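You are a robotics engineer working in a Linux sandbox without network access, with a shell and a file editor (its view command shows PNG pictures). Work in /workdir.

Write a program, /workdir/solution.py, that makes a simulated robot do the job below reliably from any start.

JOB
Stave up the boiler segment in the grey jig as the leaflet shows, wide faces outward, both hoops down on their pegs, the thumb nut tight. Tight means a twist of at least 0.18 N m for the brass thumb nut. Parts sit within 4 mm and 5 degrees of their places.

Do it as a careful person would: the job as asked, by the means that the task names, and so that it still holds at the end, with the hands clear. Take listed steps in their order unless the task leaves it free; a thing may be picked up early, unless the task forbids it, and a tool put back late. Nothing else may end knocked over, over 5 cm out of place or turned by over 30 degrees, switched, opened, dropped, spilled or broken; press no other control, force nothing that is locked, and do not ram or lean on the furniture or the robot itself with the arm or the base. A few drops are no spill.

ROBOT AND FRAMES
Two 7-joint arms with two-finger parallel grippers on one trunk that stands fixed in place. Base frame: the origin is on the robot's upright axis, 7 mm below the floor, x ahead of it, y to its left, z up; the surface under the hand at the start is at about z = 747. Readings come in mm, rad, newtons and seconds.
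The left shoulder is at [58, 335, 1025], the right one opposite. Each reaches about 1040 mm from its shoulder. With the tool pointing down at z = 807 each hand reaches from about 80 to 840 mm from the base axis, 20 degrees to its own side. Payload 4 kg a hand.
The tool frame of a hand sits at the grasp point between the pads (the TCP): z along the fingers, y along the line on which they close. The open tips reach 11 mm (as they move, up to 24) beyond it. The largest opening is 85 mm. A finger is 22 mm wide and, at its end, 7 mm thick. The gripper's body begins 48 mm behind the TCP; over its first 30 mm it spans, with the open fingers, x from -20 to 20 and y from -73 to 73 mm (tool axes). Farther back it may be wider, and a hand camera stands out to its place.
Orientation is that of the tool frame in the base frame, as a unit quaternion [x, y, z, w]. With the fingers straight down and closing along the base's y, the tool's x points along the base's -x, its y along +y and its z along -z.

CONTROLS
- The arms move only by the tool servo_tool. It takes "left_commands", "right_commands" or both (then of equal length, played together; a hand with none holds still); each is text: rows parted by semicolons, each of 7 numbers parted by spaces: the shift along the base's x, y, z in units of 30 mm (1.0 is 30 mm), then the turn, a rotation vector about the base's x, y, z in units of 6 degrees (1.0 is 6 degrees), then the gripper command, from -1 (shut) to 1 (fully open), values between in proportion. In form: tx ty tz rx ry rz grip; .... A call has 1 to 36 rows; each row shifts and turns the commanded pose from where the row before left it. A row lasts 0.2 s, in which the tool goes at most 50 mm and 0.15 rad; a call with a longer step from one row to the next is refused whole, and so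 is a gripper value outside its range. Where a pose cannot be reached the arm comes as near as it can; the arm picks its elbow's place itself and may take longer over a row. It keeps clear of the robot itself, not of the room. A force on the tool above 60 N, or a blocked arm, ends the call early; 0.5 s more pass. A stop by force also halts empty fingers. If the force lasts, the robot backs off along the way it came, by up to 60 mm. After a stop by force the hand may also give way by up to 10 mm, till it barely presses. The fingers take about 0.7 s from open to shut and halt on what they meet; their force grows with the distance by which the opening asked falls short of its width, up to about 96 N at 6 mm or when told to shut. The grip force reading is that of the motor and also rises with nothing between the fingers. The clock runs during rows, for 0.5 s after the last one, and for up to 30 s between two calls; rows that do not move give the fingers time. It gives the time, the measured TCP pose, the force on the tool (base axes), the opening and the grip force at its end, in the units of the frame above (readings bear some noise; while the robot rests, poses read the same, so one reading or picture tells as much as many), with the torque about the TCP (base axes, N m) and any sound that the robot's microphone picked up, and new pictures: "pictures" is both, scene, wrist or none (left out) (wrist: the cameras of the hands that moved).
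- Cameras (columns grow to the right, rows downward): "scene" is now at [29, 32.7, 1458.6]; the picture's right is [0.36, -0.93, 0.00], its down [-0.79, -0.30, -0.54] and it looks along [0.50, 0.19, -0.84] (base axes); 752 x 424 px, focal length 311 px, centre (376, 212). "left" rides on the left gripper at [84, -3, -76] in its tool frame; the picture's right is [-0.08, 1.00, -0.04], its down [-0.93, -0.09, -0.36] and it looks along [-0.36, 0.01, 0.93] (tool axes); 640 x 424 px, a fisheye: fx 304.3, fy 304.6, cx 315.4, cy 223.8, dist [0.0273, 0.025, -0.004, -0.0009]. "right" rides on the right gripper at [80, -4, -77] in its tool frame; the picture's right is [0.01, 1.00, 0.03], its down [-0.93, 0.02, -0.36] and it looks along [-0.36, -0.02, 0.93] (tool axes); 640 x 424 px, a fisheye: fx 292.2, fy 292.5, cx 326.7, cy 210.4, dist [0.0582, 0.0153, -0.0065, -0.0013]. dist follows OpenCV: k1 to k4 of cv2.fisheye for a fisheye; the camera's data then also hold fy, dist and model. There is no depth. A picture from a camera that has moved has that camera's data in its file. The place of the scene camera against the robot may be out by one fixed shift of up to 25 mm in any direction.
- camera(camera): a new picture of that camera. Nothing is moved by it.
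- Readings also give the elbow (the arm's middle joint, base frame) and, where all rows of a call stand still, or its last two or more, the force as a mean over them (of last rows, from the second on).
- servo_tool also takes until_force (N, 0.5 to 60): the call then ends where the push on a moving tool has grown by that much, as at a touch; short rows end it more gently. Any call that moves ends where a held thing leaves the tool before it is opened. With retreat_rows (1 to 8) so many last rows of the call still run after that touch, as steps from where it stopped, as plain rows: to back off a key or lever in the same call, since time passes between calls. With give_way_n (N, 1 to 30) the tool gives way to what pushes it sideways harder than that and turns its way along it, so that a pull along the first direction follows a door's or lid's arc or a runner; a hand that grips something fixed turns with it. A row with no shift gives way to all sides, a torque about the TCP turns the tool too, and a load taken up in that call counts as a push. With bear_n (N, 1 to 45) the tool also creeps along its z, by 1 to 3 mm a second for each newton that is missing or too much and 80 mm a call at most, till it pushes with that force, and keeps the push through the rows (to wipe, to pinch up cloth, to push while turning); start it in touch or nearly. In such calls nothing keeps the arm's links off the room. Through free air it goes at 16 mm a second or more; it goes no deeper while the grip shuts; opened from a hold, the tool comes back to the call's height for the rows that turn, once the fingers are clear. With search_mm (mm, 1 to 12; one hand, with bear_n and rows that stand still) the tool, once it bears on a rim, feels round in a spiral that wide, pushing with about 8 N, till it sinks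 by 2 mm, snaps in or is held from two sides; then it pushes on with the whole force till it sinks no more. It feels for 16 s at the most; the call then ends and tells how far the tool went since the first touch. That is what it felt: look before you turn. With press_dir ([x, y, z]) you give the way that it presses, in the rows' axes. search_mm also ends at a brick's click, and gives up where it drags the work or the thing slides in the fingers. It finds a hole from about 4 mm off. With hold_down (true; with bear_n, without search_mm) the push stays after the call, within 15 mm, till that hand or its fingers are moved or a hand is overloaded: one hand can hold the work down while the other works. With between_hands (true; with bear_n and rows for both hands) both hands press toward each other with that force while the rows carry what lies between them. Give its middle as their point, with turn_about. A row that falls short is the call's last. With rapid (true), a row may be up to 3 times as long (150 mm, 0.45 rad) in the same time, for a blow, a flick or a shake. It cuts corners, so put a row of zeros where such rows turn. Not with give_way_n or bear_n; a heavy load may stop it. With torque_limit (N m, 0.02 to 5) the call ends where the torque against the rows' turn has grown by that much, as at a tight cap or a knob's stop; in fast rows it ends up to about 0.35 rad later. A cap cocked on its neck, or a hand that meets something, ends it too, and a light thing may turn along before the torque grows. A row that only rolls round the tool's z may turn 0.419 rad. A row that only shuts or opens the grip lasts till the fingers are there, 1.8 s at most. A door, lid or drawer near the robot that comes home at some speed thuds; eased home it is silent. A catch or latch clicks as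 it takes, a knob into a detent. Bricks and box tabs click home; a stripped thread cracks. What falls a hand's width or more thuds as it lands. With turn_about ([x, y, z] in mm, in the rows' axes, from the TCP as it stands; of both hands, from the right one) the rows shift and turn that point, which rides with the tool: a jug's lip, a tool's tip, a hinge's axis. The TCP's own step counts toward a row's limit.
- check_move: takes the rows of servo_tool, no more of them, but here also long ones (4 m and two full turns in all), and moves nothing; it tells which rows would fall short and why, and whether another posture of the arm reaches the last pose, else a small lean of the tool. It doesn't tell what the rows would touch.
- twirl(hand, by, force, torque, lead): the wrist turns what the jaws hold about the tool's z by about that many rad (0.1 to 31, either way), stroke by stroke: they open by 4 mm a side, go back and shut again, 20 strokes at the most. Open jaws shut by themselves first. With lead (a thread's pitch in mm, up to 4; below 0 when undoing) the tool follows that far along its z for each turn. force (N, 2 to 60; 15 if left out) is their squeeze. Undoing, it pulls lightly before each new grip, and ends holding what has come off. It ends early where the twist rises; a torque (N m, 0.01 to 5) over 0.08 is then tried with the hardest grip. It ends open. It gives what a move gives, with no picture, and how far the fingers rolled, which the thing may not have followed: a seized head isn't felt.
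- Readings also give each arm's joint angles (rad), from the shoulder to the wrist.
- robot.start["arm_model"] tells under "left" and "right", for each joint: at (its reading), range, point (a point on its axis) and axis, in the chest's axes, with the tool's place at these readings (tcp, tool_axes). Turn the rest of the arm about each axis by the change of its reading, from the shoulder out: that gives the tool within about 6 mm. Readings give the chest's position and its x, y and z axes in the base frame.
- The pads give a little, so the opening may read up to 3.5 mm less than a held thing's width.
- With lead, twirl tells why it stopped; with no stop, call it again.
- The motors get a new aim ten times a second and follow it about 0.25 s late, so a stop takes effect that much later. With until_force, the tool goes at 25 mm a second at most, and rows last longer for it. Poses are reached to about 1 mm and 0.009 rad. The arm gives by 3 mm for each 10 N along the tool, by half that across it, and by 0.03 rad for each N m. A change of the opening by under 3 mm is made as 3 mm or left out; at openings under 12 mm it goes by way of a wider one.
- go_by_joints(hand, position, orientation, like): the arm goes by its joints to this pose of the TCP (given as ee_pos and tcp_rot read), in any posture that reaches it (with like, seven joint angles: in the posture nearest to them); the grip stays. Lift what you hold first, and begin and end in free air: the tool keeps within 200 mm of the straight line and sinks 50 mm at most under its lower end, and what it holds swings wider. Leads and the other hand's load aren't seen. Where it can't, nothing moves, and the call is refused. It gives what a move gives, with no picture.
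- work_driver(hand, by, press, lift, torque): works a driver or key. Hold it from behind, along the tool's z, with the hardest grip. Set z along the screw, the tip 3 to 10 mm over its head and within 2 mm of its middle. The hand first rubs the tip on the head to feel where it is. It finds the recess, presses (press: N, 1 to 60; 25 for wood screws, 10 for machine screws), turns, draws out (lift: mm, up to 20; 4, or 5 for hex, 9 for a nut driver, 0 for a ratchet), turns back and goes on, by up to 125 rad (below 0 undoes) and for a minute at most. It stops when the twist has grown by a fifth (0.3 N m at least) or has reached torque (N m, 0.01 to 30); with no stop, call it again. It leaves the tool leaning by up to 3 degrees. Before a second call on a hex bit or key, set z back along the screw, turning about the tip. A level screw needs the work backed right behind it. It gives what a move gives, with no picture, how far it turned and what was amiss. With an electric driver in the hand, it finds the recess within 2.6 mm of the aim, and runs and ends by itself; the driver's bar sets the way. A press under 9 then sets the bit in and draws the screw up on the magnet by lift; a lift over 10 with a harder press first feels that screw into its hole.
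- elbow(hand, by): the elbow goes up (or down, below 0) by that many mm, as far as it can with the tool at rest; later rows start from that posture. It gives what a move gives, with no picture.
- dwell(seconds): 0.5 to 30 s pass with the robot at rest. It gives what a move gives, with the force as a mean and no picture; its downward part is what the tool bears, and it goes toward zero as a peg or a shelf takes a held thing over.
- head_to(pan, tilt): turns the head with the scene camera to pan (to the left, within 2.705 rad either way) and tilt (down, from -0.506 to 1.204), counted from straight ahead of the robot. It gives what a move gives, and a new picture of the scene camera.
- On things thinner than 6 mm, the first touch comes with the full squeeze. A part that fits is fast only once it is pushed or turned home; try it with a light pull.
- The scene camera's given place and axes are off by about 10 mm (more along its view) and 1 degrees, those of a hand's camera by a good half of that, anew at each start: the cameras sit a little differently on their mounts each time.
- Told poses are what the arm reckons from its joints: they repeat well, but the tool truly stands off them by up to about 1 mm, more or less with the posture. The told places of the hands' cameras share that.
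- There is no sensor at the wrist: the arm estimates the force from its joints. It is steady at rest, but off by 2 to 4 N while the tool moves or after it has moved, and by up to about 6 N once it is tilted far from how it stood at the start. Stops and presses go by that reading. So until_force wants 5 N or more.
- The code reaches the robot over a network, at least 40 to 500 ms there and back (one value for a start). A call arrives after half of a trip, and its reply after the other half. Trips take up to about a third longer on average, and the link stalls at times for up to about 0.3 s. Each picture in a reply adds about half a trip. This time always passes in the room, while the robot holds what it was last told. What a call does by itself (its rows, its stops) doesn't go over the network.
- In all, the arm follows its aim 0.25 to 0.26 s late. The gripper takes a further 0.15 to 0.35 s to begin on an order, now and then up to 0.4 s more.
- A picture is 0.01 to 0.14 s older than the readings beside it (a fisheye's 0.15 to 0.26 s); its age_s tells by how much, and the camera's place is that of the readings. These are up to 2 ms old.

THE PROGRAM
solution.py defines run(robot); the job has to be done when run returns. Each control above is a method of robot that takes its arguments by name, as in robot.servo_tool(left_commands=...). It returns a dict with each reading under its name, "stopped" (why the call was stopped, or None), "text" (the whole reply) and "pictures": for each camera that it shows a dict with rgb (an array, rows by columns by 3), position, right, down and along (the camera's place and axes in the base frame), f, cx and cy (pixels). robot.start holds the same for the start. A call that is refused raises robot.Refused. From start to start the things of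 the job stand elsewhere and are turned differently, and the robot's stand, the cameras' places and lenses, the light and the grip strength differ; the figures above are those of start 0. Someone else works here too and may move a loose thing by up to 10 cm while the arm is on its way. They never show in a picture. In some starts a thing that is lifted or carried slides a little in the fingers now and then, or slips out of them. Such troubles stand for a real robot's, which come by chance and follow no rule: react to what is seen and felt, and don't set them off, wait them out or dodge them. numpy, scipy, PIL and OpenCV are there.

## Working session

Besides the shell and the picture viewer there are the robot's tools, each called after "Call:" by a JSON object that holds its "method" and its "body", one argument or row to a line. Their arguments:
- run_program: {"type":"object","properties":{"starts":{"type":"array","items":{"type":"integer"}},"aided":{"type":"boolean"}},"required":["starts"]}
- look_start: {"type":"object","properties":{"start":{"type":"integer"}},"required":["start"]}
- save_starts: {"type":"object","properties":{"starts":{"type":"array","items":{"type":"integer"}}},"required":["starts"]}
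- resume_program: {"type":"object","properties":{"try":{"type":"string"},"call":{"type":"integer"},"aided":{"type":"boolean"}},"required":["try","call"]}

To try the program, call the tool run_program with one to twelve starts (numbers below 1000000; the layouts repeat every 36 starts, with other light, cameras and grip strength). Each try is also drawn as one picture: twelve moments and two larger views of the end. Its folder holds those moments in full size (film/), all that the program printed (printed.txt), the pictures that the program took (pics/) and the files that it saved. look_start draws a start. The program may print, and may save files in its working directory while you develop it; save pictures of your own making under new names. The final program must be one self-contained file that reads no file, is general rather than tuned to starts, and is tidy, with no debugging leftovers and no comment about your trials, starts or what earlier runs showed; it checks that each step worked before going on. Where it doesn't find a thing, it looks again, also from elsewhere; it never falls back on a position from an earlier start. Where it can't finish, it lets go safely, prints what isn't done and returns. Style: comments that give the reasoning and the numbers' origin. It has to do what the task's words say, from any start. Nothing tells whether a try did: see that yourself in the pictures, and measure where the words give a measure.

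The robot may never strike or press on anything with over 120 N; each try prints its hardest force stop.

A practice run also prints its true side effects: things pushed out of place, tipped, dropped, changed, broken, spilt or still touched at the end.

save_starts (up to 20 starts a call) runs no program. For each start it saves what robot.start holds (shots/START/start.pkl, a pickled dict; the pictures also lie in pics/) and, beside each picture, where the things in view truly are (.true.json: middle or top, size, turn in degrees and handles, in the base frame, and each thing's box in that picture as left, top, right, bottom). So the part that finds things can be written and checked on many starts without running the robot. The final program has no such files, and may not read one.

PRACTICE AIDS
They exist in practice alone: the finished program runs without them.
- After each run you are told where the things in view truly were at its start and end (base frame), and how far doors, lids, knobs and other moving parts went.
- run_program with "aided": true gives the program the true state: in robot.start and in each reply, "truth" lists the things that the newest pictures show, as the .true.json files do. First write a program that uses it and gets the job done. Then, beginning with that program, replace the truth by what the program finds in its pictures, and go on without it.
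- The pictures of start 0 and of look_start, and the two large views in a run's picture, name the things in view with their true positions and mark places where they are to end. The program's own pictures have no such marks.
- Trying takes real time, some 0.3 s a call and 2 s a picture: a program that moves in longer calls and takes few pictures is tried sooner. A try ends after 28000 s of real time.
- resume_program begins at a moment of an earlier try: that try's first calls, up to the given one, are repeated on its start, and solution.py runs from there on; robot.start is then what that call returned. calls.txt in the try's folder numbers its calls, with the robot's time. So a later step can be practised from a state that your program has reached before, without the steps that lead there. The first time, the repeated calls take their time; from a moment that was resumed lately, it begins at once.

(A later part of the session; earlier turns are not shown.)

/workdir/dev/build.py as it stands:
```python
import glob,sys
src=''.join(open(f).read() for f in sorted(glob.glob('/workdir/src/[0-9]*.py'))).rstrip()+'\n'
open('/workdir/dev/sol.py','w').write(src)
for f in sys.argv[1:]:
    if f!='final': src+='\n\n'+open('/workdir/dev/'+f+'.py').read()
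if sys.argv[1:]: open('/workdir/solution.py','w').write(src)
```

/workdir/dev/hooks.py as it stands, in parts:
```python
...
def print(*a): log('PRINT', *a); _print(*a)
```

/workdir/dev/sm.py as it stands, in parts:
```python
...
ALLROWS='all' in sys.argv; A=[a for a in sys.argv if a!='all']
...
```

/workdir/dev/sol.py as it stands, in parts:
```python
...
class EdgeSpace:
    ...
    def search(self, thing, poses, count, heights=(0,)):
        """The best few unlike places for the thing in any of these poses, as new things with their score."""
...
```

```bash
cd /workdir/dev; python3 build.py hooks; cat sm.py
```

```text
"""compact summary of what is unusual: sm.py 013 [start] [all]"""
import sys,re,glob,numpy as np
ALLROWS='all' in sys.argv; A=[a for a in sys.argv if a!='all']
for f in sorted(glob.glob(f'/workdir/runs/{A[1]}_start{A[2] if A[2:] else "*"}/log.txt')):
    L=open(f).read().split('\n'); row=''; n=''; odd=False; T=[l.split()[1] for l in L if l[:1]=='#'][-1]; lows=[]
    print('==',f.split('/')[-2],T,'s',*[l[:10] for l in L if l.startswith('cpu')],*['ring%.2f'%min(eval(l[5:])) for l in L if l.startswith('RING')])
    def fl(v): return ','.join('%g'%x for x in v)
    def flush():
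        global row,odd
        if row and (odd or ALLROWS): print(row)
        row='';odd=False
    for i,l in enumerate(L):
        w=l.split()
        if not w or w[0] in ('off','SURVEY','cpu','RING','FOUND'): continue
        if l[0]=='#':
            n=w[0]
            if 'lower/carry' in l and L[i+1].startswith('     off'):
                o=eval(L[i+1][8:]); row+=' low(%g,%g,%.1f)'%(o[0],o[1],o[2]-3); odd|=abs(o[2]-3)>2.5 and 'hoop' not in row
            elif 'feel_in' in l: row+=' FEEL'+(re.search(r'touch: (\[.*?\])',l) or [0,''])[1]; odd=True
            elif w[3]=='twirl': row+=' tw%s'%re.search(r'rolled: (\S+)',l)[1][:4]+'!'*('stopped' in l)
            elif 'stopped' in l or 'sound' in l or 'reach' in l: row+=' STOP(%s %s %s)'%(n,w[4],l[l.index(']',l.index(' j ['))+1:][:70].strip()); odd=True
        elif w[0]=='PICK':
            flush(); row=n+' '+w[1][:5]+' '+re.search(r'(left|right)',l)[1][0]+re.search(r'tilt (\d+)',l)[1]
            to=[float(x) for x in re.search(r'to \[(.*)\]',l)[1].split()]
            if abs(to[1])>60: row+=' RELAY(%s)'%fl(to); odd=True
        elif w[0]=='confirm':
            m=re.search(r'(\S+) (\[.*\])',l); v=eval(m[2]); row+=' c'+m[1]+('(%s)'%fl(v) if max(map(abs,v))>2.9 else ''); odd|=float(m[1])<.45 or max(map(abs,v))>3.5
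        elif w[0]=='inhand':
            m=re.search(r'(\S+) (\S+) (\[.*\]) \|(?: true (\(.*\)) tilt (\S+)/(\S+))?',l); v=eval(m[3]); row+=' h'+('' if 'stave' in row else m[2])+('(%s)'%fl(v) if max(map(abs,v))>1.7 else '')
            odd|=max(map(abs,v))>2.3
            if m[4] and (max(map(abs,np.array(eval(m[4]))-(0,0,1)))>2.2 or abs(min(float(m[5]),180-float(m[5]))-min(float(m[6]),180-float(m[6])))>1.5): row+=' TRUE%s %s/%s'%(fl(eval(m[4])),m[5],m[6]); odd=True
        elif w[0]=='INJ': row+=' *'+w[1]
        elif w[0]=='PRESS':
            if w[1]=='short': z=[x[2] for x in eval(l[12:l.index(']]')+2])]; row+=' press(%s)'%fl(z); odd|=max(z)>2
        else:
            odd=True; flush(); print('  '+re.sub(r'(\.\d)\d?(?=[ \]]*[-\d. ]*\])',r'\1',re.sub(r' +',' ',l).replace('INSPECT','I').replace('[ ','['))[:170])
    flush()
```

Call:
{"method": "run_program", "body": {
  "starts": [36,37,42,45,47,49,51,52],
  "aided": true
}}

```text
start 36: the program ran to its end; ended at 1154 s after 442 calls; force stops 0; side effects: none; picture: runs/029_start36/film.png
truly, at the start (base frame, mm): bossed former middle [557.0, 269.0, 759.0], turned -69.0 degrees; bossed former middle [311.0, -77.0, 759.0], turned 123.0 degrees; long spacer sleeve middle [426.0, 123.0, 773.0], turned 45.0 degrees; bevelled stave middle [668.0, 243.0, 794.0], turned -130.0 degrees; bevelled stave middle [646.0, 217.0, 794.0], turned -130.0 degrees; bevelled stave middle [625.0, 190.0, 794.0], turned -130.0 degrees; bevelled stave middle [700.0, 216.0, 794.0], turned -130.0 degrees; bevelled stave middle [678.0, 190.0, 794.0], turned -130.0 degrees; bevelled stave middle [657.0, 164.0, 794.0], turned -130.0 degrees; bevelled stave middle [441.0, -31.0, 794.0], turned -130.0 degrees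; bevelled stave middle [419.0, -58.0, 794.0], turned -130.0 degrees; bevelled stave middle [398.0, -84.0, 794.0], turned -130.0 degrees; bevelled stave middle [473.0, -58.0, 794.0], turned -130.0 degrees; bevelled stave middle [451.0, -84.0, 794.0], turned -130.0 degrees; bevelled stave middle [430.0, -110.0, 794.0], turned -130.0 degrees; clamping hoop middle [751.0, 92.0, 754.0], turned -139.0 degrees
truly, at the end (base frame, mm): bossed former middle [557.0, 60.0, 848.0], turned 151.0 degrees; bevelled stave middle [582.0, 92.0, 804.0], turned 141.0 degrees; bevelled stave middle [597.0, 53.0, 804.0], turned 80.0 degrees; bevelled stave middle [542.0, 98.0, 804.0], turned -158.0 degrees; bevelled stave middle [595.0, 75.0, 804.0], turned 111.0 degrees; bevelled stave middle [525.0, 86.0, 804.0], turned -129.0 degrees; bevelled stave middle [563.0, 101.0, 804.0], turned 171.0 degrees; bevelled stave middle [588.0, 33.0, 804.0], turned 50.0 degrees; bevelled stave middle [531.0, 28.0, 804.0], turned -41.0 degrees; bevelled stave middle [519.0, 46.0, 804.0], turned -70.0 degrees; bevelled stave middle [550.0, 19.0, 804.0], turned -9.0 degrees; bevelled stave middle [571.0, 21.0, 804.0], turned 20.0 degrees; bevelled stave middle [516.0, 67.0, 804.0], turned -99.0 degrees; clamping hoop middle [557.0, 60.0, 822.0], turned -129.0 degrees; clamping hoop middle [557.0, 60.0, 796.0], turned -39.0 degrees; brass thumb nut middle [557.0, 60.0, 870.0], turned -75.0 degrees

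start 37: the program ran to its end; ended at 1287 s after 496 calls; force stops 0; side effects: none; picture: runs/029_start37/film.png
truly, at the start (base frame, mm): bossed former middle [615.0, 297.0, 760.0], turned 9.0 degrees; bossed former middle [383.0, 17.0, 760.0], turned -125.0 degrees; long spacer sleeve middle [500.0, 190.0, 773.0], turned 23.0 degrees; bevelled stave middle [691.0, 234.0, 795.0], turned -130.0 degrees; bevelled stave middle [669.0, 208.0, 795.0], turned -130.0 degrees; bevelled stave middle [647.0, 182.0, 795.0], turned -130.0 degrees; bevelled stave middle [723.0, 207.0, 795.0], turned -130.0 degrees; bevelled stave middle [701.0, 181.0, 795.0], turned -130.0 degrees; bevelled stave middle [679.0, 155.0, 795.0], turned -130.0 degrees; bevelled stave middle [461.0, -38.0, 795.0], turned -130.0 degrees; bevelled stave middle [439.0, -64.0, 795.0], turned -130.0 degrees; bevelled stave middle [417.0, -90.0, 795.0], turned -130.0 degrees; bevelled stave middle [493.0, -65.0, 795.0], turned -130.0 degrees; bevelled stave middle [471.0, -91.0, 795.0], turned -130.0 degrees; bevelled stave middle [449.0, -117.0, 795.0], turned -130.0 degrees; clamping hoop middle [750.0, 110.0, 754.0], turned 76.0 degrees
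truly, at the end (base frame, mm): bossed former middle [577.0, 52.0, 849.0], turned -105.0 degrees; bevelled stave middle [604.0, 83.0, 805.0], turned 140.0 degrees; bevelled stave middle [546.0, 79.0, 805.0], turned -130.0 degrees; bevelled stave middle [564.0, 91.0, 805.0], turned -160.0 degrees; bevelled stave middle [618.0, 45.0, 805.0], turned 80.0 degrees; bevelled stave middle [617.0, 66.0, 805.0], turned 110.0 degrees; bevelled stave middle [585.0, 92.0, 805.0], turned 170.0 degrees; bevelled stave middle [610.0, 26.0, 805.0], turned 50.0 degrees; bevelled stave middle [551.0, 20.0, 805.0], turned -40.0 degrees; bevelled stave middle [537.0, 59.0, 805.0], turned -100.0 degrees; bevelled stave middle [539.0, 38.0, 805.0], turned -71.0 degrees; bevelled stave middle [592.0, 14.0, 805.0], turned 20.0 degrees; bevelled stave middle [571.0, 11.0, 805.0], turned -10.0 degrees; clamping hoop middle [578.0, 52.0, 824.0], turned 49.0 degrees; clamping hoop middle [578.0, 52.0, 797.0], turned 140.0 degrees; brass thumb nut middle [578.0, 52.0, 870.0], turned -39.0 degrees

start 42: the program ran to its end; ended at 1034 s after 421 calls; force stops 0; side effects: none; picture: runs/029_start42/film.png
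truly, at the start (base frame, mm): bossed former middle [562.0, 157.0, 757.0], turned 10.0 degrees; bossed former middle [314.0, -104.0, 757.0], turned -26.0 degrees; long spacer sleeve middle [412.0, 37.0, 771.0], turned -66.0 degrees; bevelled stave middle [668.0, 125.0, 794.0], turned -134.0 degrees; bevelled stave middle [643.0, 99.0, 794.0], turned -134.0 degrees; bevelled stave middle [618.0, 73.0, 794.0], turned -134.0 degrees; bevelled stave middle [700.0, 95.0, 794.0], turned -134.0 degrees; bevelled stave middle [675.0, 69.0, 794.0], turned -134.0 degrees; bevelled stave middle [650.0, 43.0, 794.0], turned -134.0 degrees; bevelled stave middle [422.0, -132.0, 794.0], turned -134.0 degrees; bevelled stave middle [397.0, -158.0, 794.0], turned -134.0 degrees; bevelled stave middle [372.0, -184.0, 794.0], turned -134.0 degrees; bevelled stave middle [454.0, -163.0, 794.0], turned -134.0 degrees; bevelled stave middle [429.0, -189.0, 794.0], turned -134.0 degrees; bevelled stave middle [404.0, -215.0, 794.0], turned -134.0 degrees; clamping hoop middle [753.0, -3.0, 751.0], turned -104.0 degrees
truly, at the end (base frame, mm): bossed former middle [544.0, -52.0, 851.0], turned 6.0 degrees; bevelled stave middle [553.0, -9.0, 804.0], turned 166.0 degrees; bevelled stave middle [512.0, -22.0, 804.0], turned -133.0 degrees; bevelled stave middle [531.0, -10.0, 804.0], turned -164.0 degrees; bevelled stave middle [584.0, -39.0, 804.0], turned 108.0 degrees; bevelled stave middle [585.0, -61.0, 804.0], turned 77.0 degrees; bevelled stave middle [572.0, -20.0, 804.0], turned 137.0 degrees; bevelled stave middle [575.0, -81.0, 804.0], turned 47.0 degrees; bevelled stave middle [514.0, -83.0, 804.0], turned -44.0 degrees; bevelled stave middle [502.0, -64.0, 804.0],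 turned -73.0 degrees; bevelled stave middle [501.0, -41.0, 804.0], turned -104.0 degrees; bevelled stave middle [556.0, -93.0, 804.0], turned 16.0 degrees; bevelled stave middle [533.0, -94.0, 804.0], turned -14.0 degrees; clamping hoop middle [543.0, -51.0, 823.0], turned -134.0 degrees; clamping hoop middle [543.0, -52.0, 795.0], turned 135.0 degrees; brass thumb nut middle [543.0, -52.0, 873.0], turned 121.0 degrees

start 45: the program ran to its end; ended at 1211 s after 447 calls; force stops 0; side effects: none; picture: runs/029_start45/film.png
truly, at the start (base frame, mm): bossed former middle [658.0, 216.0, 749.0], turned 144.0 degrees; bossed former middle [353.0, -59.0, 749.0], turned -36.0 degrees; long spacer sleeve middle [712.0, 255.0, 763.0], turned 100.0 degrees; bevelled stave middle [739.0, 157.0, 785.0], turned -141.0 degrees; bevelled stave middle [712.0, 135.0, 785.0], turned -141.0 degrees; bevelled stave middle [685.0, 113.0, 785.0], turned -141.0 degrees; bevelled stave middle [765.0, 124.0, 785.0], turned -141.0 degrees; bevelled stave middle [739.0, 103.0, 785.0], turned -141.0 degrees; bevelled stave middle [712.0, 81.0, 785.0], turned -141.0 degrees; bevelled stave middle [463.0, -68.0, 785.0], turned -141.0 degrees; bevelled stave middle [436.0, -90.0, 785.0], turned -141.0 degrees; bevelled stave middle [410.0, -112.0, 785.0], turned -141.0 degrees; bevelled stave middle [490.0, -101.0, 785.0], turned -141.0 degrees; bevelled stave middle [463.0, -123.0, 785.0], turned -141.0 degrees; bevelled stave middle [436.0, -144.0, 785.0], turned -141.0 degrees; clamping hoop middle [771.0, -18.0, 744.0], turned 60.0 degrees
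truly, at the end (base frame, mm): bossed former middle [593.0, -1.0, 839.0], turned 0.0 degrees; bevelled stave middle [586.0, 39.0, 794.0], turned -169.0 degrees; bevelled stave middle [625.0, 26.0, 795.0], turned 130.0 degrees; bevelled stave middle [567.0, 30.0, 794.0], turned -140.0 degrees; bevelled stave middle [633.0, -14.0, 795.0], turned 69.0 degrees; bevelled stave middle [635.0, 7.0, 795.0], turned 101.0 degrees; bevelled stave middle [607.0, 38.0, 795.0], turned 161.0 degrees; bevelled stave middle [621.0, -33.0, 794.0], turned 40.0 degrees; bevelled stave middle [601.0, -42.0, 794.0], turned 9.0 degrees; bevelled stave middle [562.0, -28.0, 794.0], turned -51.0 degrees; bevelled stave middle [579.0, -40.0, 794.0], turned -21.0 degrees; bevelled stave middle [553.0, -8.0, 794.0], turned -81.0 degrees; bevelled stave middle [555.0, 13.0, 794.0], turned -111.0 degrees; clamping hoop middle [594.0, -1.0, 813.0], turned 39.0 degrees; clamping hoop middle [594.0, -2.0, 786.0], turned -52.0 degrees; brass thumb nut middle [594.0, -1.0, 861.0], turned -78.0 degrees

start 47: the program ran to its end; ended at 991 s after 420 calls; force stops 0; side effects: none; picture: runs/029_start47/film.png
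truly, at the start (base frame, mm): bossed former middle [616.0, 261.0, 756.0], turned -81.0 degrees; bossed former middle [328.0, -12.0, 756.0], turned 155.0 degrees; long spacer sleeve middle [357.0, -83.0, 770.0], turned 155.0 degrees; bevelled stave middle [711.0, 258.0, 791.0], turned -133.0 degrees; bevelled stave middle [688.0, 233.0, 791.0], turned -133.0 degrees; bevelled stave middle [664.0, 208.0, 791.0], turned -133.0 degrees; bevelled stave middle [741.0, 230.0, 791.0], turned -133.0 degrees; bevelled stave middle [718.0, 205.0, 791.0], turned -133.0 degrees; bevelled stave middle [695.0, 180.0, 791.0], turned -133.0 degrees; bevelled stave middle [469.0, -4.0, 791.0], turned -133.0 degrees; bevelled stave middle [446.0, -29.0, 791.0], turned -133.0 degrees; bevelled stave middle [423.0, -54.0, 791.0], turned -133.0 degrees; bevelled stave middle [500.0, -32.0, 791.0], turned -133.0 degrees; bevelled stave middle [477.0, -57.0, 791.0], turned -133.0 degrees; bevelled stave middle [454.0, -82.0, 791.0], turned -133.0 degrees; clamping hoop middle [788.0, 119.0, 751.0], turned -151.0 degrees
truly, at the end (base frame, mm): bossed former middle [590.0, 82.0, 845.0], turned -141.0 degrees; bevelled stave middle [600.0, 121.0, 801.0], turned 167.0 degrees; bevelled stave middle [560.0, 109.0, 801.0], turned -133.0 degrees; bevelled stave middle [579.0, 121.0, 801.0], turned -163.0 degrees; bevelled stave middle [630.0, 73.0, 801.0], turned 77.0 degrees; bevelled stave middle [618.0, 111.0, 801.0], turned 137.0 degrees; bevelled stave middle [629.0, 93.0, 801.0], turned 107.0 degrees; bevelled stave middle [620.0, 54.0, 801.0], turned 47.0 degrees; bevelled stave middle [602.0, 42.0, 801.0], turned 17.0 degrees; bevelled stave middle [581.0, 41.0, 801.0], turned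 -14.0 degrees; bevelled stave middle [550.0, 90.0, 801.0], turned -103.0 degrees; bevelled stave middle [551.0, 69.0, 801.0], turned -72.0 degrees; bevelled stave middle [562.0, 51.0, 801.0], turned -43.0 degrees; clamping hoop middle [590.0, 81.0, 819.0], turned -133.0 degrees; clamping hoop middle [590.0, 82.0, 793.0], turned 138.0 degrees; brass thumb nut middle [590.0, 81.0, 866.0], turned -1.0 degrees

start 49: the program ran to its end; ended at 1189 s after 435 calls; force stops 0; side effects: none; picture: runs/029_start49/film.png
truly, at the start (base frame, mm): bossed former middle [658.0, 191.0, 755.0], turned -145.0 degrees; bossed former middle [394.0, -25.0, 755.0], turned 172.0 degrees; long spacer sleeve middle [709.0, -156.0, 768.0], turned 143.0 degrees; bevelled stave middle [704.0, 121.0, 789.0], turned -136.0 degrees; bevelled stave middle [679.0, 98.0, 789.0], turned -136.0 degrees; bevelled stave middle [655.0, 75.0, 789.0], turned -136.0 degrees; bevelled stave middle [732.0, 92.0, 789.0], turned -136.0 degrees; bevelled stave middle [708.0, 68.0, 789.0], turned -136.0 degrees; bevelled stave middle [684.0, 45.0, 789.0], turned -136.0 degrees; bevelled stave middle [447.0, -125.0, 789.0], turned -136.0 degrees; bevelled stave middle [422.0, -148.0, 789.0], turned -136.0 degrees; bevelled stave middle [398.0, -172.0, 789.0], turned -136.0 degrees; bevelled stave middle [475.0, -155.0, 789.0], turned -136.0 degrees; bevelled stave middle [451.0, -178.0, 789.0], turned -136.0 degrees; bevelled stave middle [427.0, -201.0, 789.0], turned -136.0 degrees; clamping hoop middle [791.0, -22.0, 749.0], turned -128.0 degrees
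truly, at the end (base frame, mm): bossed former middle [572.0, -47.0, 768.0], turned -146.0 degrees; bossed former middle [572.0, -47.0, 843.0], turned 142.0 degrees; long spacer sleeve middle [572.0, -47.0, 805.0], turned 173.0 degrees; bevelled stave middle [601.0, -19.0, 799.0], turned 134.0 degrees; bevelled stave middle [562.0, -8.0, 799.0], turned -166.0 degrees; bevelled stave middle [544.0, -18.0, 799.0], turned -136.0 degrees; bevelled stave middle [611.0, -58.0, 799.0], turned 74.0 degrees; bevelled stave middle [611.0, -37.0, 799.0], turned 105.0 degrees; bevelled stave middle [583.0, -8.0, 799.0], turned 164.0 degrees; bevelled stave middle [600.0, -76.0, 799.0], turned 44.0 degrees; bevelled stave middle [543.0, -75.0, 799.0], turned -48.0 degrees; bevelled stave middle [533.0, -56.0, 799.0], turned -77.0 degrees; bevelled stave middle [533.0, -36.0, 799.0], turned -106.0 degrees; bevelled stave middle [582.0, -86.0, 799.0], turned 14.0 degrees; bevelled stave middle [561.0, -86.0, 799.0], turned -16.0 degrees; clamping hoop middle [573.0, -47.0, 817.0], turned -136.0 degrees

start 51: the program ran to its end; ended at 1034 s after 424 calls; force stops 0; side effects: none; picture: runs/029_start51/film.png
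truly, at the start (base frame, mm): bossed former middle [591.0, 166.0, 747.0], turned 13.0 degrees; bossed former middle [364.0, -31.0, 747.0], turned -167.0 degrees; long spacer sleeve middle [507.0, 94.0, 761.0], turned 39.0 degrees; bevelled stave middle [725.0, 135.0, 782.0], turned -139.0 degrees; bevelled stave middle [699.0, 112.0, 782.0], turned -139.0 degrees; bevelled stave middle [674.0, 90.0, 782.0], turned -139.0 degrees; bevelled stave middle [752.0, 103.0, 782.0], turned -139.0 degrees; bevelled stave middle [727.0, 81.0, 782.0], turned -139.0 degrees; bevelled stave middle [701.0, 59.0, 782.0], turned -139.0 degrees; bevelled stave middle [456.0, -99.0, 782.0], turned -139.0 degrees; bevelled stave middle [431.0, -121.0, 782.0], turned -139.0 degrees; bevelled stave middle [405.0, -144.0, 782.0], turned -139.0 degrees; bevelled stave middle [484.0, -130.0, 782.0], turned -139.0 degrees; bevelled stave middle [458.0, -153.0, 782.0], turned -139.0 degrees; bevelled stave middle [432.0, -175.0, 782.0], turned -139.0 degrees; clamping hoop middle [795.0, 16.0, 742.0], turned -119.0 degrees
truly, at the end (base frame, mm): bossed former middle [586.0, -27.0, 836.0], turned -141.0 degrees; bevelled stave middle [616.0, -1.0, 792.0], turned 132.0 degrees; bevelled stave middle [577.0, 12.0, 792.0], turned -169.0 degrees; bevelled stave middle [558.0, 3.0, 792.0], turned -138.0 degrees; bevelled stave middle [624.0, -41.0, 792.0], turned 71.0 degrees; bevelled stave middle [626.0, -19.0, 792.0], turned 101.0 degrees; bevelled stave middle [599.0, 11.0, 792.0], turned 161.0 degrees; bevelled stave middle [613.0, -58.0, 792.0], turned 42.0 degrees; bevelled stave middle [547.0, -15.0, 792.0], turned -108.0 degrees; bevelled stave middle [555.0, -55.0, 792.0],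 turned -49.0 degrees; bevelled stave middle [545.0, -36.0, 792.0], turned -79.0 degrees; bevelled stave middle [594.0, -68.0, 792.0], turned 11.0 degrees; bevelled stave middle [572.0, -67.0, 792.0], turned -19.0 degrees; clamping hoop middle [585.0, -28.0, 810.0], turned -139.0 degrees; clamping hoop middle [586.0, -28.0, 784.0], turned -49.0 degrees; brass thumb nut middle [585.0, -28.0, 857.0], turned -20.0 degrees

start 52: the program ran to its end; ended at 1067 s after 444 calls; force stops 0; side effects: none; picture: runs/029_start52/film.png
truly, at the start (base frame, mm): bossed former middle [519.0, 83.0, 758.0], turned 46.0 degrees; bossed former middle [305.0, -116.0, 758.0], turned -8.0 degrees; long spacer sleeve middle [386.0, -103.0, 772.0], turned -128.0 degrees; bevelled stave middle [680.0, 76.0, 794.0], turned -136.0 degrees; bevelled stave middle [654.0, 52.0, 794.0], turned -136.0 degrees; bevelled stave middle [629.0, 27.0, 794.0], turned -136.0 degrees; bevelled stave middle [710.0, 45.0, 794.0], turned -136.0 degrees; bevelled stave middle [684.0, 21.0, 794.0], turned -136.0 degrees; bevelled stave middle [659.0, -4.0, 794.0], turned -136.0 degrees; bevelled stave middle [423.0, -171.0, 794.0], turned -136.0 degrees; bevelled stave middle [398.0, -195.0, 794.0], turned -136.0 degrees; bevelled stave middle [372.0, -220.0, 794.0], turned -136.0 degrees; bevelled stave middle [454.0, -202.0, 794.0], turned -136.0 degrees; bevelled stave middle [428.0, -227.0, 794.0], turned -136.0 degrees; bevelled stave middle [403.0, -251.0, 794.0], turned -136.0 degrees; clamping hoop middle [675.0, -204.0, 752.0], turned 32.0 degrees
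truly, at the end (base frame, mm): bossed former middle [548.0, -95.0, 772.0], turned 46.0 degrees; bossed former middle [548.0, -95.0, 851.0], turned -38.0 degrees; long spacer sleeve middle [548.0, -95.0, 811.0], turned -98.0 degrees; bevelled stave middle [538.0, -53.0, 804.0], turned -166.0 degrees; bevelled stave middle [560.0, -54.0, 804.0], turned 164.0 degrees; bevelled stave middle [519.0, -64.0, 804.0], turned -136.0 degrees; bevelled stave middle [578.0, -125.0, 804.0], turned 44.0 degrees; bevelled stave middle [507.0, -83.0, 804.0], turned -106.0 degrees; bevelled stave middle [579.0, -65.0, 804.0], turned 134.0 degrees; bevelled stave middle [537.0, -136.0, 804.0], turned -15.0 degrees; bevelled stave middle [589.0, -106.0, 804.0], turned 74.0 degrees; bevelled stave middle [590.0, -84.0, 804.0], turned 104.0 degrees; bevelled stave middle [507.0, -105.0, 804.0], turned -76.0 degrees; bevelled stave middle [559.0, -136.0, 804.0], turned 15.0 degrees; bevelled stave middle [518.0, -125.0, 804.0], turned -45.0 degrees; clamping hoop middle [548.0, -94.0, 823.0], turned 44.0 degrees
```

```bash
cd /workdir/dev; python3 - <<'EOF'
s=open('sm.py').read()
s=s.replace("""            elif 'feel_in' in l:""","""            elif 'put_stave/carry' in l and 'touch' in l and L[i+1].startswith('     off'):
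                o=eval(L[i+1][8:]); row+=' t%.1f'%(o[2]-8); odd|=abs(o[2]-8)>3.5
            elif 'feel_in' in l:""").replace("'reach' in l:","'of reach' in l:")
s=s.replace("if row and (odd or ALLROWS): print(row)","if row and row[0]=='#' and (odd or ALLROWS) or 'STOP' in row: print(row)")
s=s.replace("""        elif w[0]=='INJ'""","""        elif w[:2]==['INSPECT','hoop'] and float(w[4])>.5: row+=' z%.0f'%float(re.search(r'\\[(.*?)\\]',l)[1].split()[2])+('/'+l.split('tilt ')[1].split('/')[0] if 'tilt' in l else '')
        elif w[0]=='INJ'""")
open('sm.py','w').write(s)
EOF
./sm 029
```

```text
== 029_start36 1154.4 s cpu 59.454 ring0.62 ring0.68 ring0.70 ring0.70
#271 stave l0 c0.83 h t-1.0 low(-0.3,0.4,0.9) c0.9
  STRAIGHTEN 270 [0. -4.4 87.5]
#317 forme l0 c0.77 h0.59 low(0.3,0.3,10.7) FEEL[-0.2, 0.7, -0.3] low(-0.4,0.2,0.5) c0.75
#340 hoop l10 c0.61 h0.58 low(0.4,-0.8,54.9) h0.55 z102 press(0.9,2.3) z49
#425 thumb l0 c0.77 h0.47 (put_nut touch) tw12.9 tw6.59 tw12.2 tw1.36! c0.67
== 029_start37 1287.3 s cpu 100.42 ring0.51 ring0.68 ring0.68
#214 stave l16 c0.41
  LOST stave [212. -31. 47.]
#298 stave l0 c0.64 h t0.5 low(0.6,2.4,11.3) FEEL[-1.4, 0.9, -0.1] low(-0.3,0.3,11.4) h t-0.2 low(-0.6,1.3,11.6) FEEL[-2.8, -0.9, -11.1] low(1.5,1.6,0.7) c0.75
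#367 hoop r10 c0.66 h0.59 low(-0.1,-0.5,56.8) h0.54 z104 press(1.5,2.4) z49
#412 hoop r20 c0.76 h0.59 low(-0.4,0,31.2) h0.57 z105/0 press(2.8,1.8) z76/1
#456 thumb l0 c0.03
  LOST thumb nut [-16. -169. 8.]
  I thumb nut 0.63 > 0.6 [76. -176.6 8.3] z [0.0 -0. 1. ] 
#480 thumb l1 c0.8 h0.46 (put_nut touch) tw15.1 tw12.3 tw6.51! c0.73
== 029_start42 1034.1 s cpu 56.038 ring0.72 ring0.68 ring0.68
#405 thumb r0 c0.73 h0.4 (put_nut touch) tw17.2 tw12.5 tw3.36! c0.71
== 029_start45 1210.8 s cpu 65.169 ring0.66 ring0.63 ring0.63
#405 thumb r0 c0.0
  LOST thumb nut [265. 6. 8.]
  I thumb nut 0.66 > 0.69 [278.6 66.8 8.9] z [0.0 -0. 1. ] 
#429 thumb r2 c0.8 h0.39 (put_nut touch) FEEL[-0.3, 1.0, -5.3] tw16.9 tw12.5 tw12.5 tw2.49! c0.75
== 029_start47 990.5 s cpu 56.187 ring0.68 ring0.68 ring0.68
#404 thumb l0 c0.81 h0.41 (put_nut touch) tw13.9 tw12.5 tw4.71! c0.64
== 029_start49 1188.4 s cpu 56.876 ring0.66 ring0.68 ring0.56 ring0.56
#274 stave l0 c0.81 h t0.1 low(0.5,-0.1,0.8) c0.97
  STRAIGHTEN 270 [0. -3.4 85.8]
#419 thumb r0 c0.89 h0.49 (put_nut touch) tw16.0 tw12.5 tw3.82! c0.8
== 029_start51 1033.9 s cpu 56.198 ring0.72 ring0.72 ring0.72
#318 hoop r10 c0.7 h0.53 low(-0.9,0.1,54.3) h0.51 z100 press(2.2,1.4) z48
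#405 thumb l0 c0.82 h0.48 (put_nut touch) tw13.7 tw12.5 tw7.87! c0.79
== 029_start52 1067.4 s cpu 57.047 ring0.70 ring0.70 ring0.70
#157 stave r16 RELAY(-50,-135,0) c0.74 h (set_down touch)
#294 stave r6 c0.84 h t0.1 low(-0.5,1.3,11.3) FEEL[0.4, -0.1, -10.4] low(0.1,1,0.8) c0.84
#428 thumb r0 c0.73 h0.37 (put_nut touch) tw16.2 tw12.5 tw5.62! c0.68
```

```bash
cd /workdir/dev; python3 build.py; cat > lint.py <<'EOF'
import ast,re,collections,sys
s=open(sys.argv[1] if sys.argv[1:] else 'sol.py').read(); t=ast.parse(s)
for i,l in enumerate(s.split('\n'),1):
    if len(l)>120 or l!=l.rstrip(): print('long',i,len(l),l.strip()[:130])
loads=collections.Counter(n.id if isinstance(n,ast.Name) else n.attr for n in ast.walk(t) if isinstance(n,(ast.Name,ast.Attribute)) and isinstance(n.ctx,ast.Load))
for n in ast.walk(t):
    name=n.name if isinstance(n,(ast.FunctionDef,ast.ClassDef)) else n.attr if isinstance(n,ast.Attribute) and isinstance(n.ctx,ast.Store) else n.id if isinstance(n,ast.Name) and isinstance(n.ctx,ast.Store) else (n.asname or n.name) if isinstance(n,ast.alias) else None
    if name and not loads[name] and not name.startswith('_') and name!='run': print('unused',name,getattr(n,'lineno',''))
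    if isinstance(n,ast.FunctionDef):
        used={m.id for m in ast.walk(n) if isinstance(m,ast.Name) and isinstance(m.ctx,ast.Load)}
        for a in [a.arg for a in n.args.args]+[m.id for m in ast.walk(n) if isinstance(m,ast.Name) and isinstance(m.ctx,ast.Store)]:
            if a not in used and a not in ('self','_'): print('unused local',n.name,a)
import builtins
defined={n.name for n in ast.walk(t) if isinstance(n,(ast.FunctionDef,ast.ClassDef,ast.ExceptHandler))}|{n.id for n in ast.walk(t) if isinstance(n,ast.Name) and isinstance(n.ctx,ast.Store)}|{n.arg for n in ast.walk(t) if isinstance(n,ast.arg)}|{n.asname or n.name for n in ast.walk(t) if isinstance(n,ast.alias)}|set(dir(builtins))
print('undefined',{n.id for n in ast.walk(t) if isinstance(n,ast.Name)}-defined)
attrs={n.attr for n in ast.walk(t) if isinstance(n,ast.Attribute) and isinstance(n.ctx,ast.Store)}|defined
print('self?',{n.attr for n in ast.walk(t) if isinstance(n,ast.Attribute) and isinstance(n.value,ast.Name) and n.value.id in ('self','arm','thing','job','view')}-attrs)
for m in re.finditer(r'\n{4,}|[^\n-]\n\n?(?=def |class |# -{20}\n# \w)',s): print('blank',s[:m.end()].count('\n')+1)
EOF
python3 lint.py; sed -n 1,150p ../src/1_shapes.py
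```

```text
long 883 128 levels = self.level + self.size * np.array([30, 65, 112, 143, 175])[0 if arm.load and not arm.load.shape.period else 2:]
long 1438 126 + ramp(np.abs(tools[:, 2, 1]), 0, 0.6) + ramp(over_bench(links), 12, 4) + ramp(over_bench(fingers), 0, -2.5))
long 1727 132 things = under_way or (order() if order else sorted(self.loose(shape), key=lambda thing: self.plan(thing, errand).cost))
long 1884 122 return sorted(standing + [stave for stave in self.loose(STAVE) if not stave.stands], key=in_the_way, reverse=True)
unused local edges eye
undefined set()
self? set()
blank 1085
"""Staves up the boiler segment in its jig, in the order of the leaflet.

Everything is found by matching the edges of simple solid models against the hand cameras' pictures.
The jig serves as the calibration target for the cameras and gives the size of the kit. Each part is
looked at again just before it is gripped, again in the hand over the jig, and once more in its place.

Lengths are in mm and angles in degrees unless said otherwise. A pose is a 4 x 4 matrix.
"""
import contextlib
import itertools

import cv2
import numpy as np
from scipy.optimize import linear_sum_assignment
from scipy.spatial.transform import Rotation

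X, Y, Z = np.eye(3)


class Failed(Exception):
    """A step did not work; the text says which."""


class Lost(Exception):
    """A thing is not where it was thought to be, or has left the hand, near this place."""

    def __init__(self, place):
        super().__init__()
        self.place = place


# ----------------------------------------------------------------------------------------------
# Poses
# ----------------------------------------------------------------------------------------------

def frame(axes=np.eye(3), origin=(0, 0, 0)):
    pose = np.eye(4)
    pose[:3, :3], pose[:3, 3] = axes, origin
    return pose


def shift(vector):
    return frame(origin=vector)


def turn(vector, about=(0, 0, 0)):
    """The turn by a rotation vector in degrees, about a point."""
    axes = cv2.Rodrigues(np.radians(np.asarray(vector, float)))[0]
    return frame(axes, about - axes @ about)


def turn_between(start, end):
    """The rotation vector in degrees that takes one pose's axes to another's."""
    return Rotation.from_matrix(end[:3, :3] @ start[:3, :3].T).as_rotvec(degrees=True)


def inverse(pose):
    return frame(pose[:3, :3].T, -pose[:3, 3] @ pose[:3, :3])


def apply(pose, points):
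    return np.asarray(points, float) @ pose[:3, :3].T + pose[:3, 3]


def norm(vectors):
    return np.sqrt(np.sum(np.square(vectors), axis=-1))


def unit(vectors):
    return vectors / (norm(vectors)[..., None] + 1e-12)


def heading(degrees):
    return np.array([np.cos(np.radians(degrees)), np.sin(np.radians(degrees)), 0.0])


def bearing(vector):
    return np.degrees(np.arctan2(vector[1], vector[0]))


def wrap(degrees, period=360):
    return (degrees + period / 2) % period - period / 2


def angle(a, b):
    return np.degrees(np.arccos(np.clip(unit(a) @ unit(b), -1, 1)))


def swing(a, b):
    """The smallest rotation vector in degrees that takes direction a to direction b."""
    return unit(np.cross(a, b)) * angle(a, b)


# ----------------------------------------------------------------------------------------------
# Solid models
# ----------------------------------------------------------------------------------------------

def polygon(sides, apothem):
    """A regular polygon with a flat toward x."""
    angles = (np.arange(sides) + 0.5) * 2 * np.pi / sides
    return np.c_[np.cos(angles), np.sin(angles)] * apothem / np.cos(np.pi / sides)


def rectangle(half_x, half_y):
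    return np.array([(-half_x, -half_y), (half_x, -half_y), (half_x, half_y), (-half_x, half_y)])


class Solid:
    """A prism along z. Its outline is a radius or a convex polygon; a hole has the same form."""

    def __init__(self, bottom, top, outline, hole=0.0, at=(0, 0)):
        self.bottom, self.top, self.hole, self.at = bottom, top, hole, np.array(at, float)
        self.radius = outline if np.isscalar(outline) else None
        self.corners = polygon(24, outline * np.cos(np.pi / 24)) if self.radius else np.array(outline, float)
        self.sides = np.roll(self.corners, -1, 0) - self.corners
        self.normals = unit(np.c_[self.sides[:, 1], -self.sides[:, 0]])
        self.offsets = np.sum(self.normals * self.corners, 1)
        self.middle = np.r_[self.at, (bottom + top) / 2]
        self.extent = np.hypot(norm(self.corners).max(), (top - bottom) / 2)
        self.fixed_edges = np.vstack([self._rims(1.0), self._uprights(self.corners[:4 * (len(self.corners) == 4)])]
                                     + [self._rims(hole / (self.radius or self.offsets[0]))] * bool(hole))

    def _rims(self, factor):
        """Rows of point and tangent along the top and bottom rims; short edges are sampled closer."""
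        if self.radius:
            angles = np.linspace(0, 2 * np.pi, int(10 + self.radius * factor), endpoint=False)
            points = np.c_[np.cos(angles), np.sin(angles)] * self.radius
            tangents = np.c_[-np.sin(angles), np.cos(angles)]
        else:
            counts = np.maximum(1, np.sqrt(norm(self.sides) * factor)).astype(int)
            along = np.concatenate([(np.arange(n) + 1) / (n + 1) for n in counts])[:, None]
            tangents = np.repeat(self.sides, counts, 0)
            points = np.repeat(self.corners, counts, 0) + along * tangents
        level = np.ones(len(points))
        return np.vstack([np.c_[points * factor + self.at, level * z, unit(tangents), level * 0]
                          for z in (self.bottom, self.top)])

    def _uprights(self, feet):
        heights = np.linspace(self.bottom, self.top, int(3 + (self.top - self.bottom) / 7))[1:-1]
        return np.array([[*(foot + self.at), z, *Z] for foot in feet for z in heights]).reshape(-1, 6)

    def edges(self, eye):
        """The sharp edges, and for a round or many-sided solid its outline as seen from the eye."""
        if len(self.corners) == 4:
            return self.fixed_edges
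        eye = eye[:2] - self.at
        rays = self.corners - eye
        spread = np.arctan2(rays[:, 0] * eye[1] - rays[:, 1] * eye[0], -rays @ eye)
        return np.vstack([self.fixed_edges, self._uprights(self.corners[[spread.argmin(), spread.argmax()]])])
```

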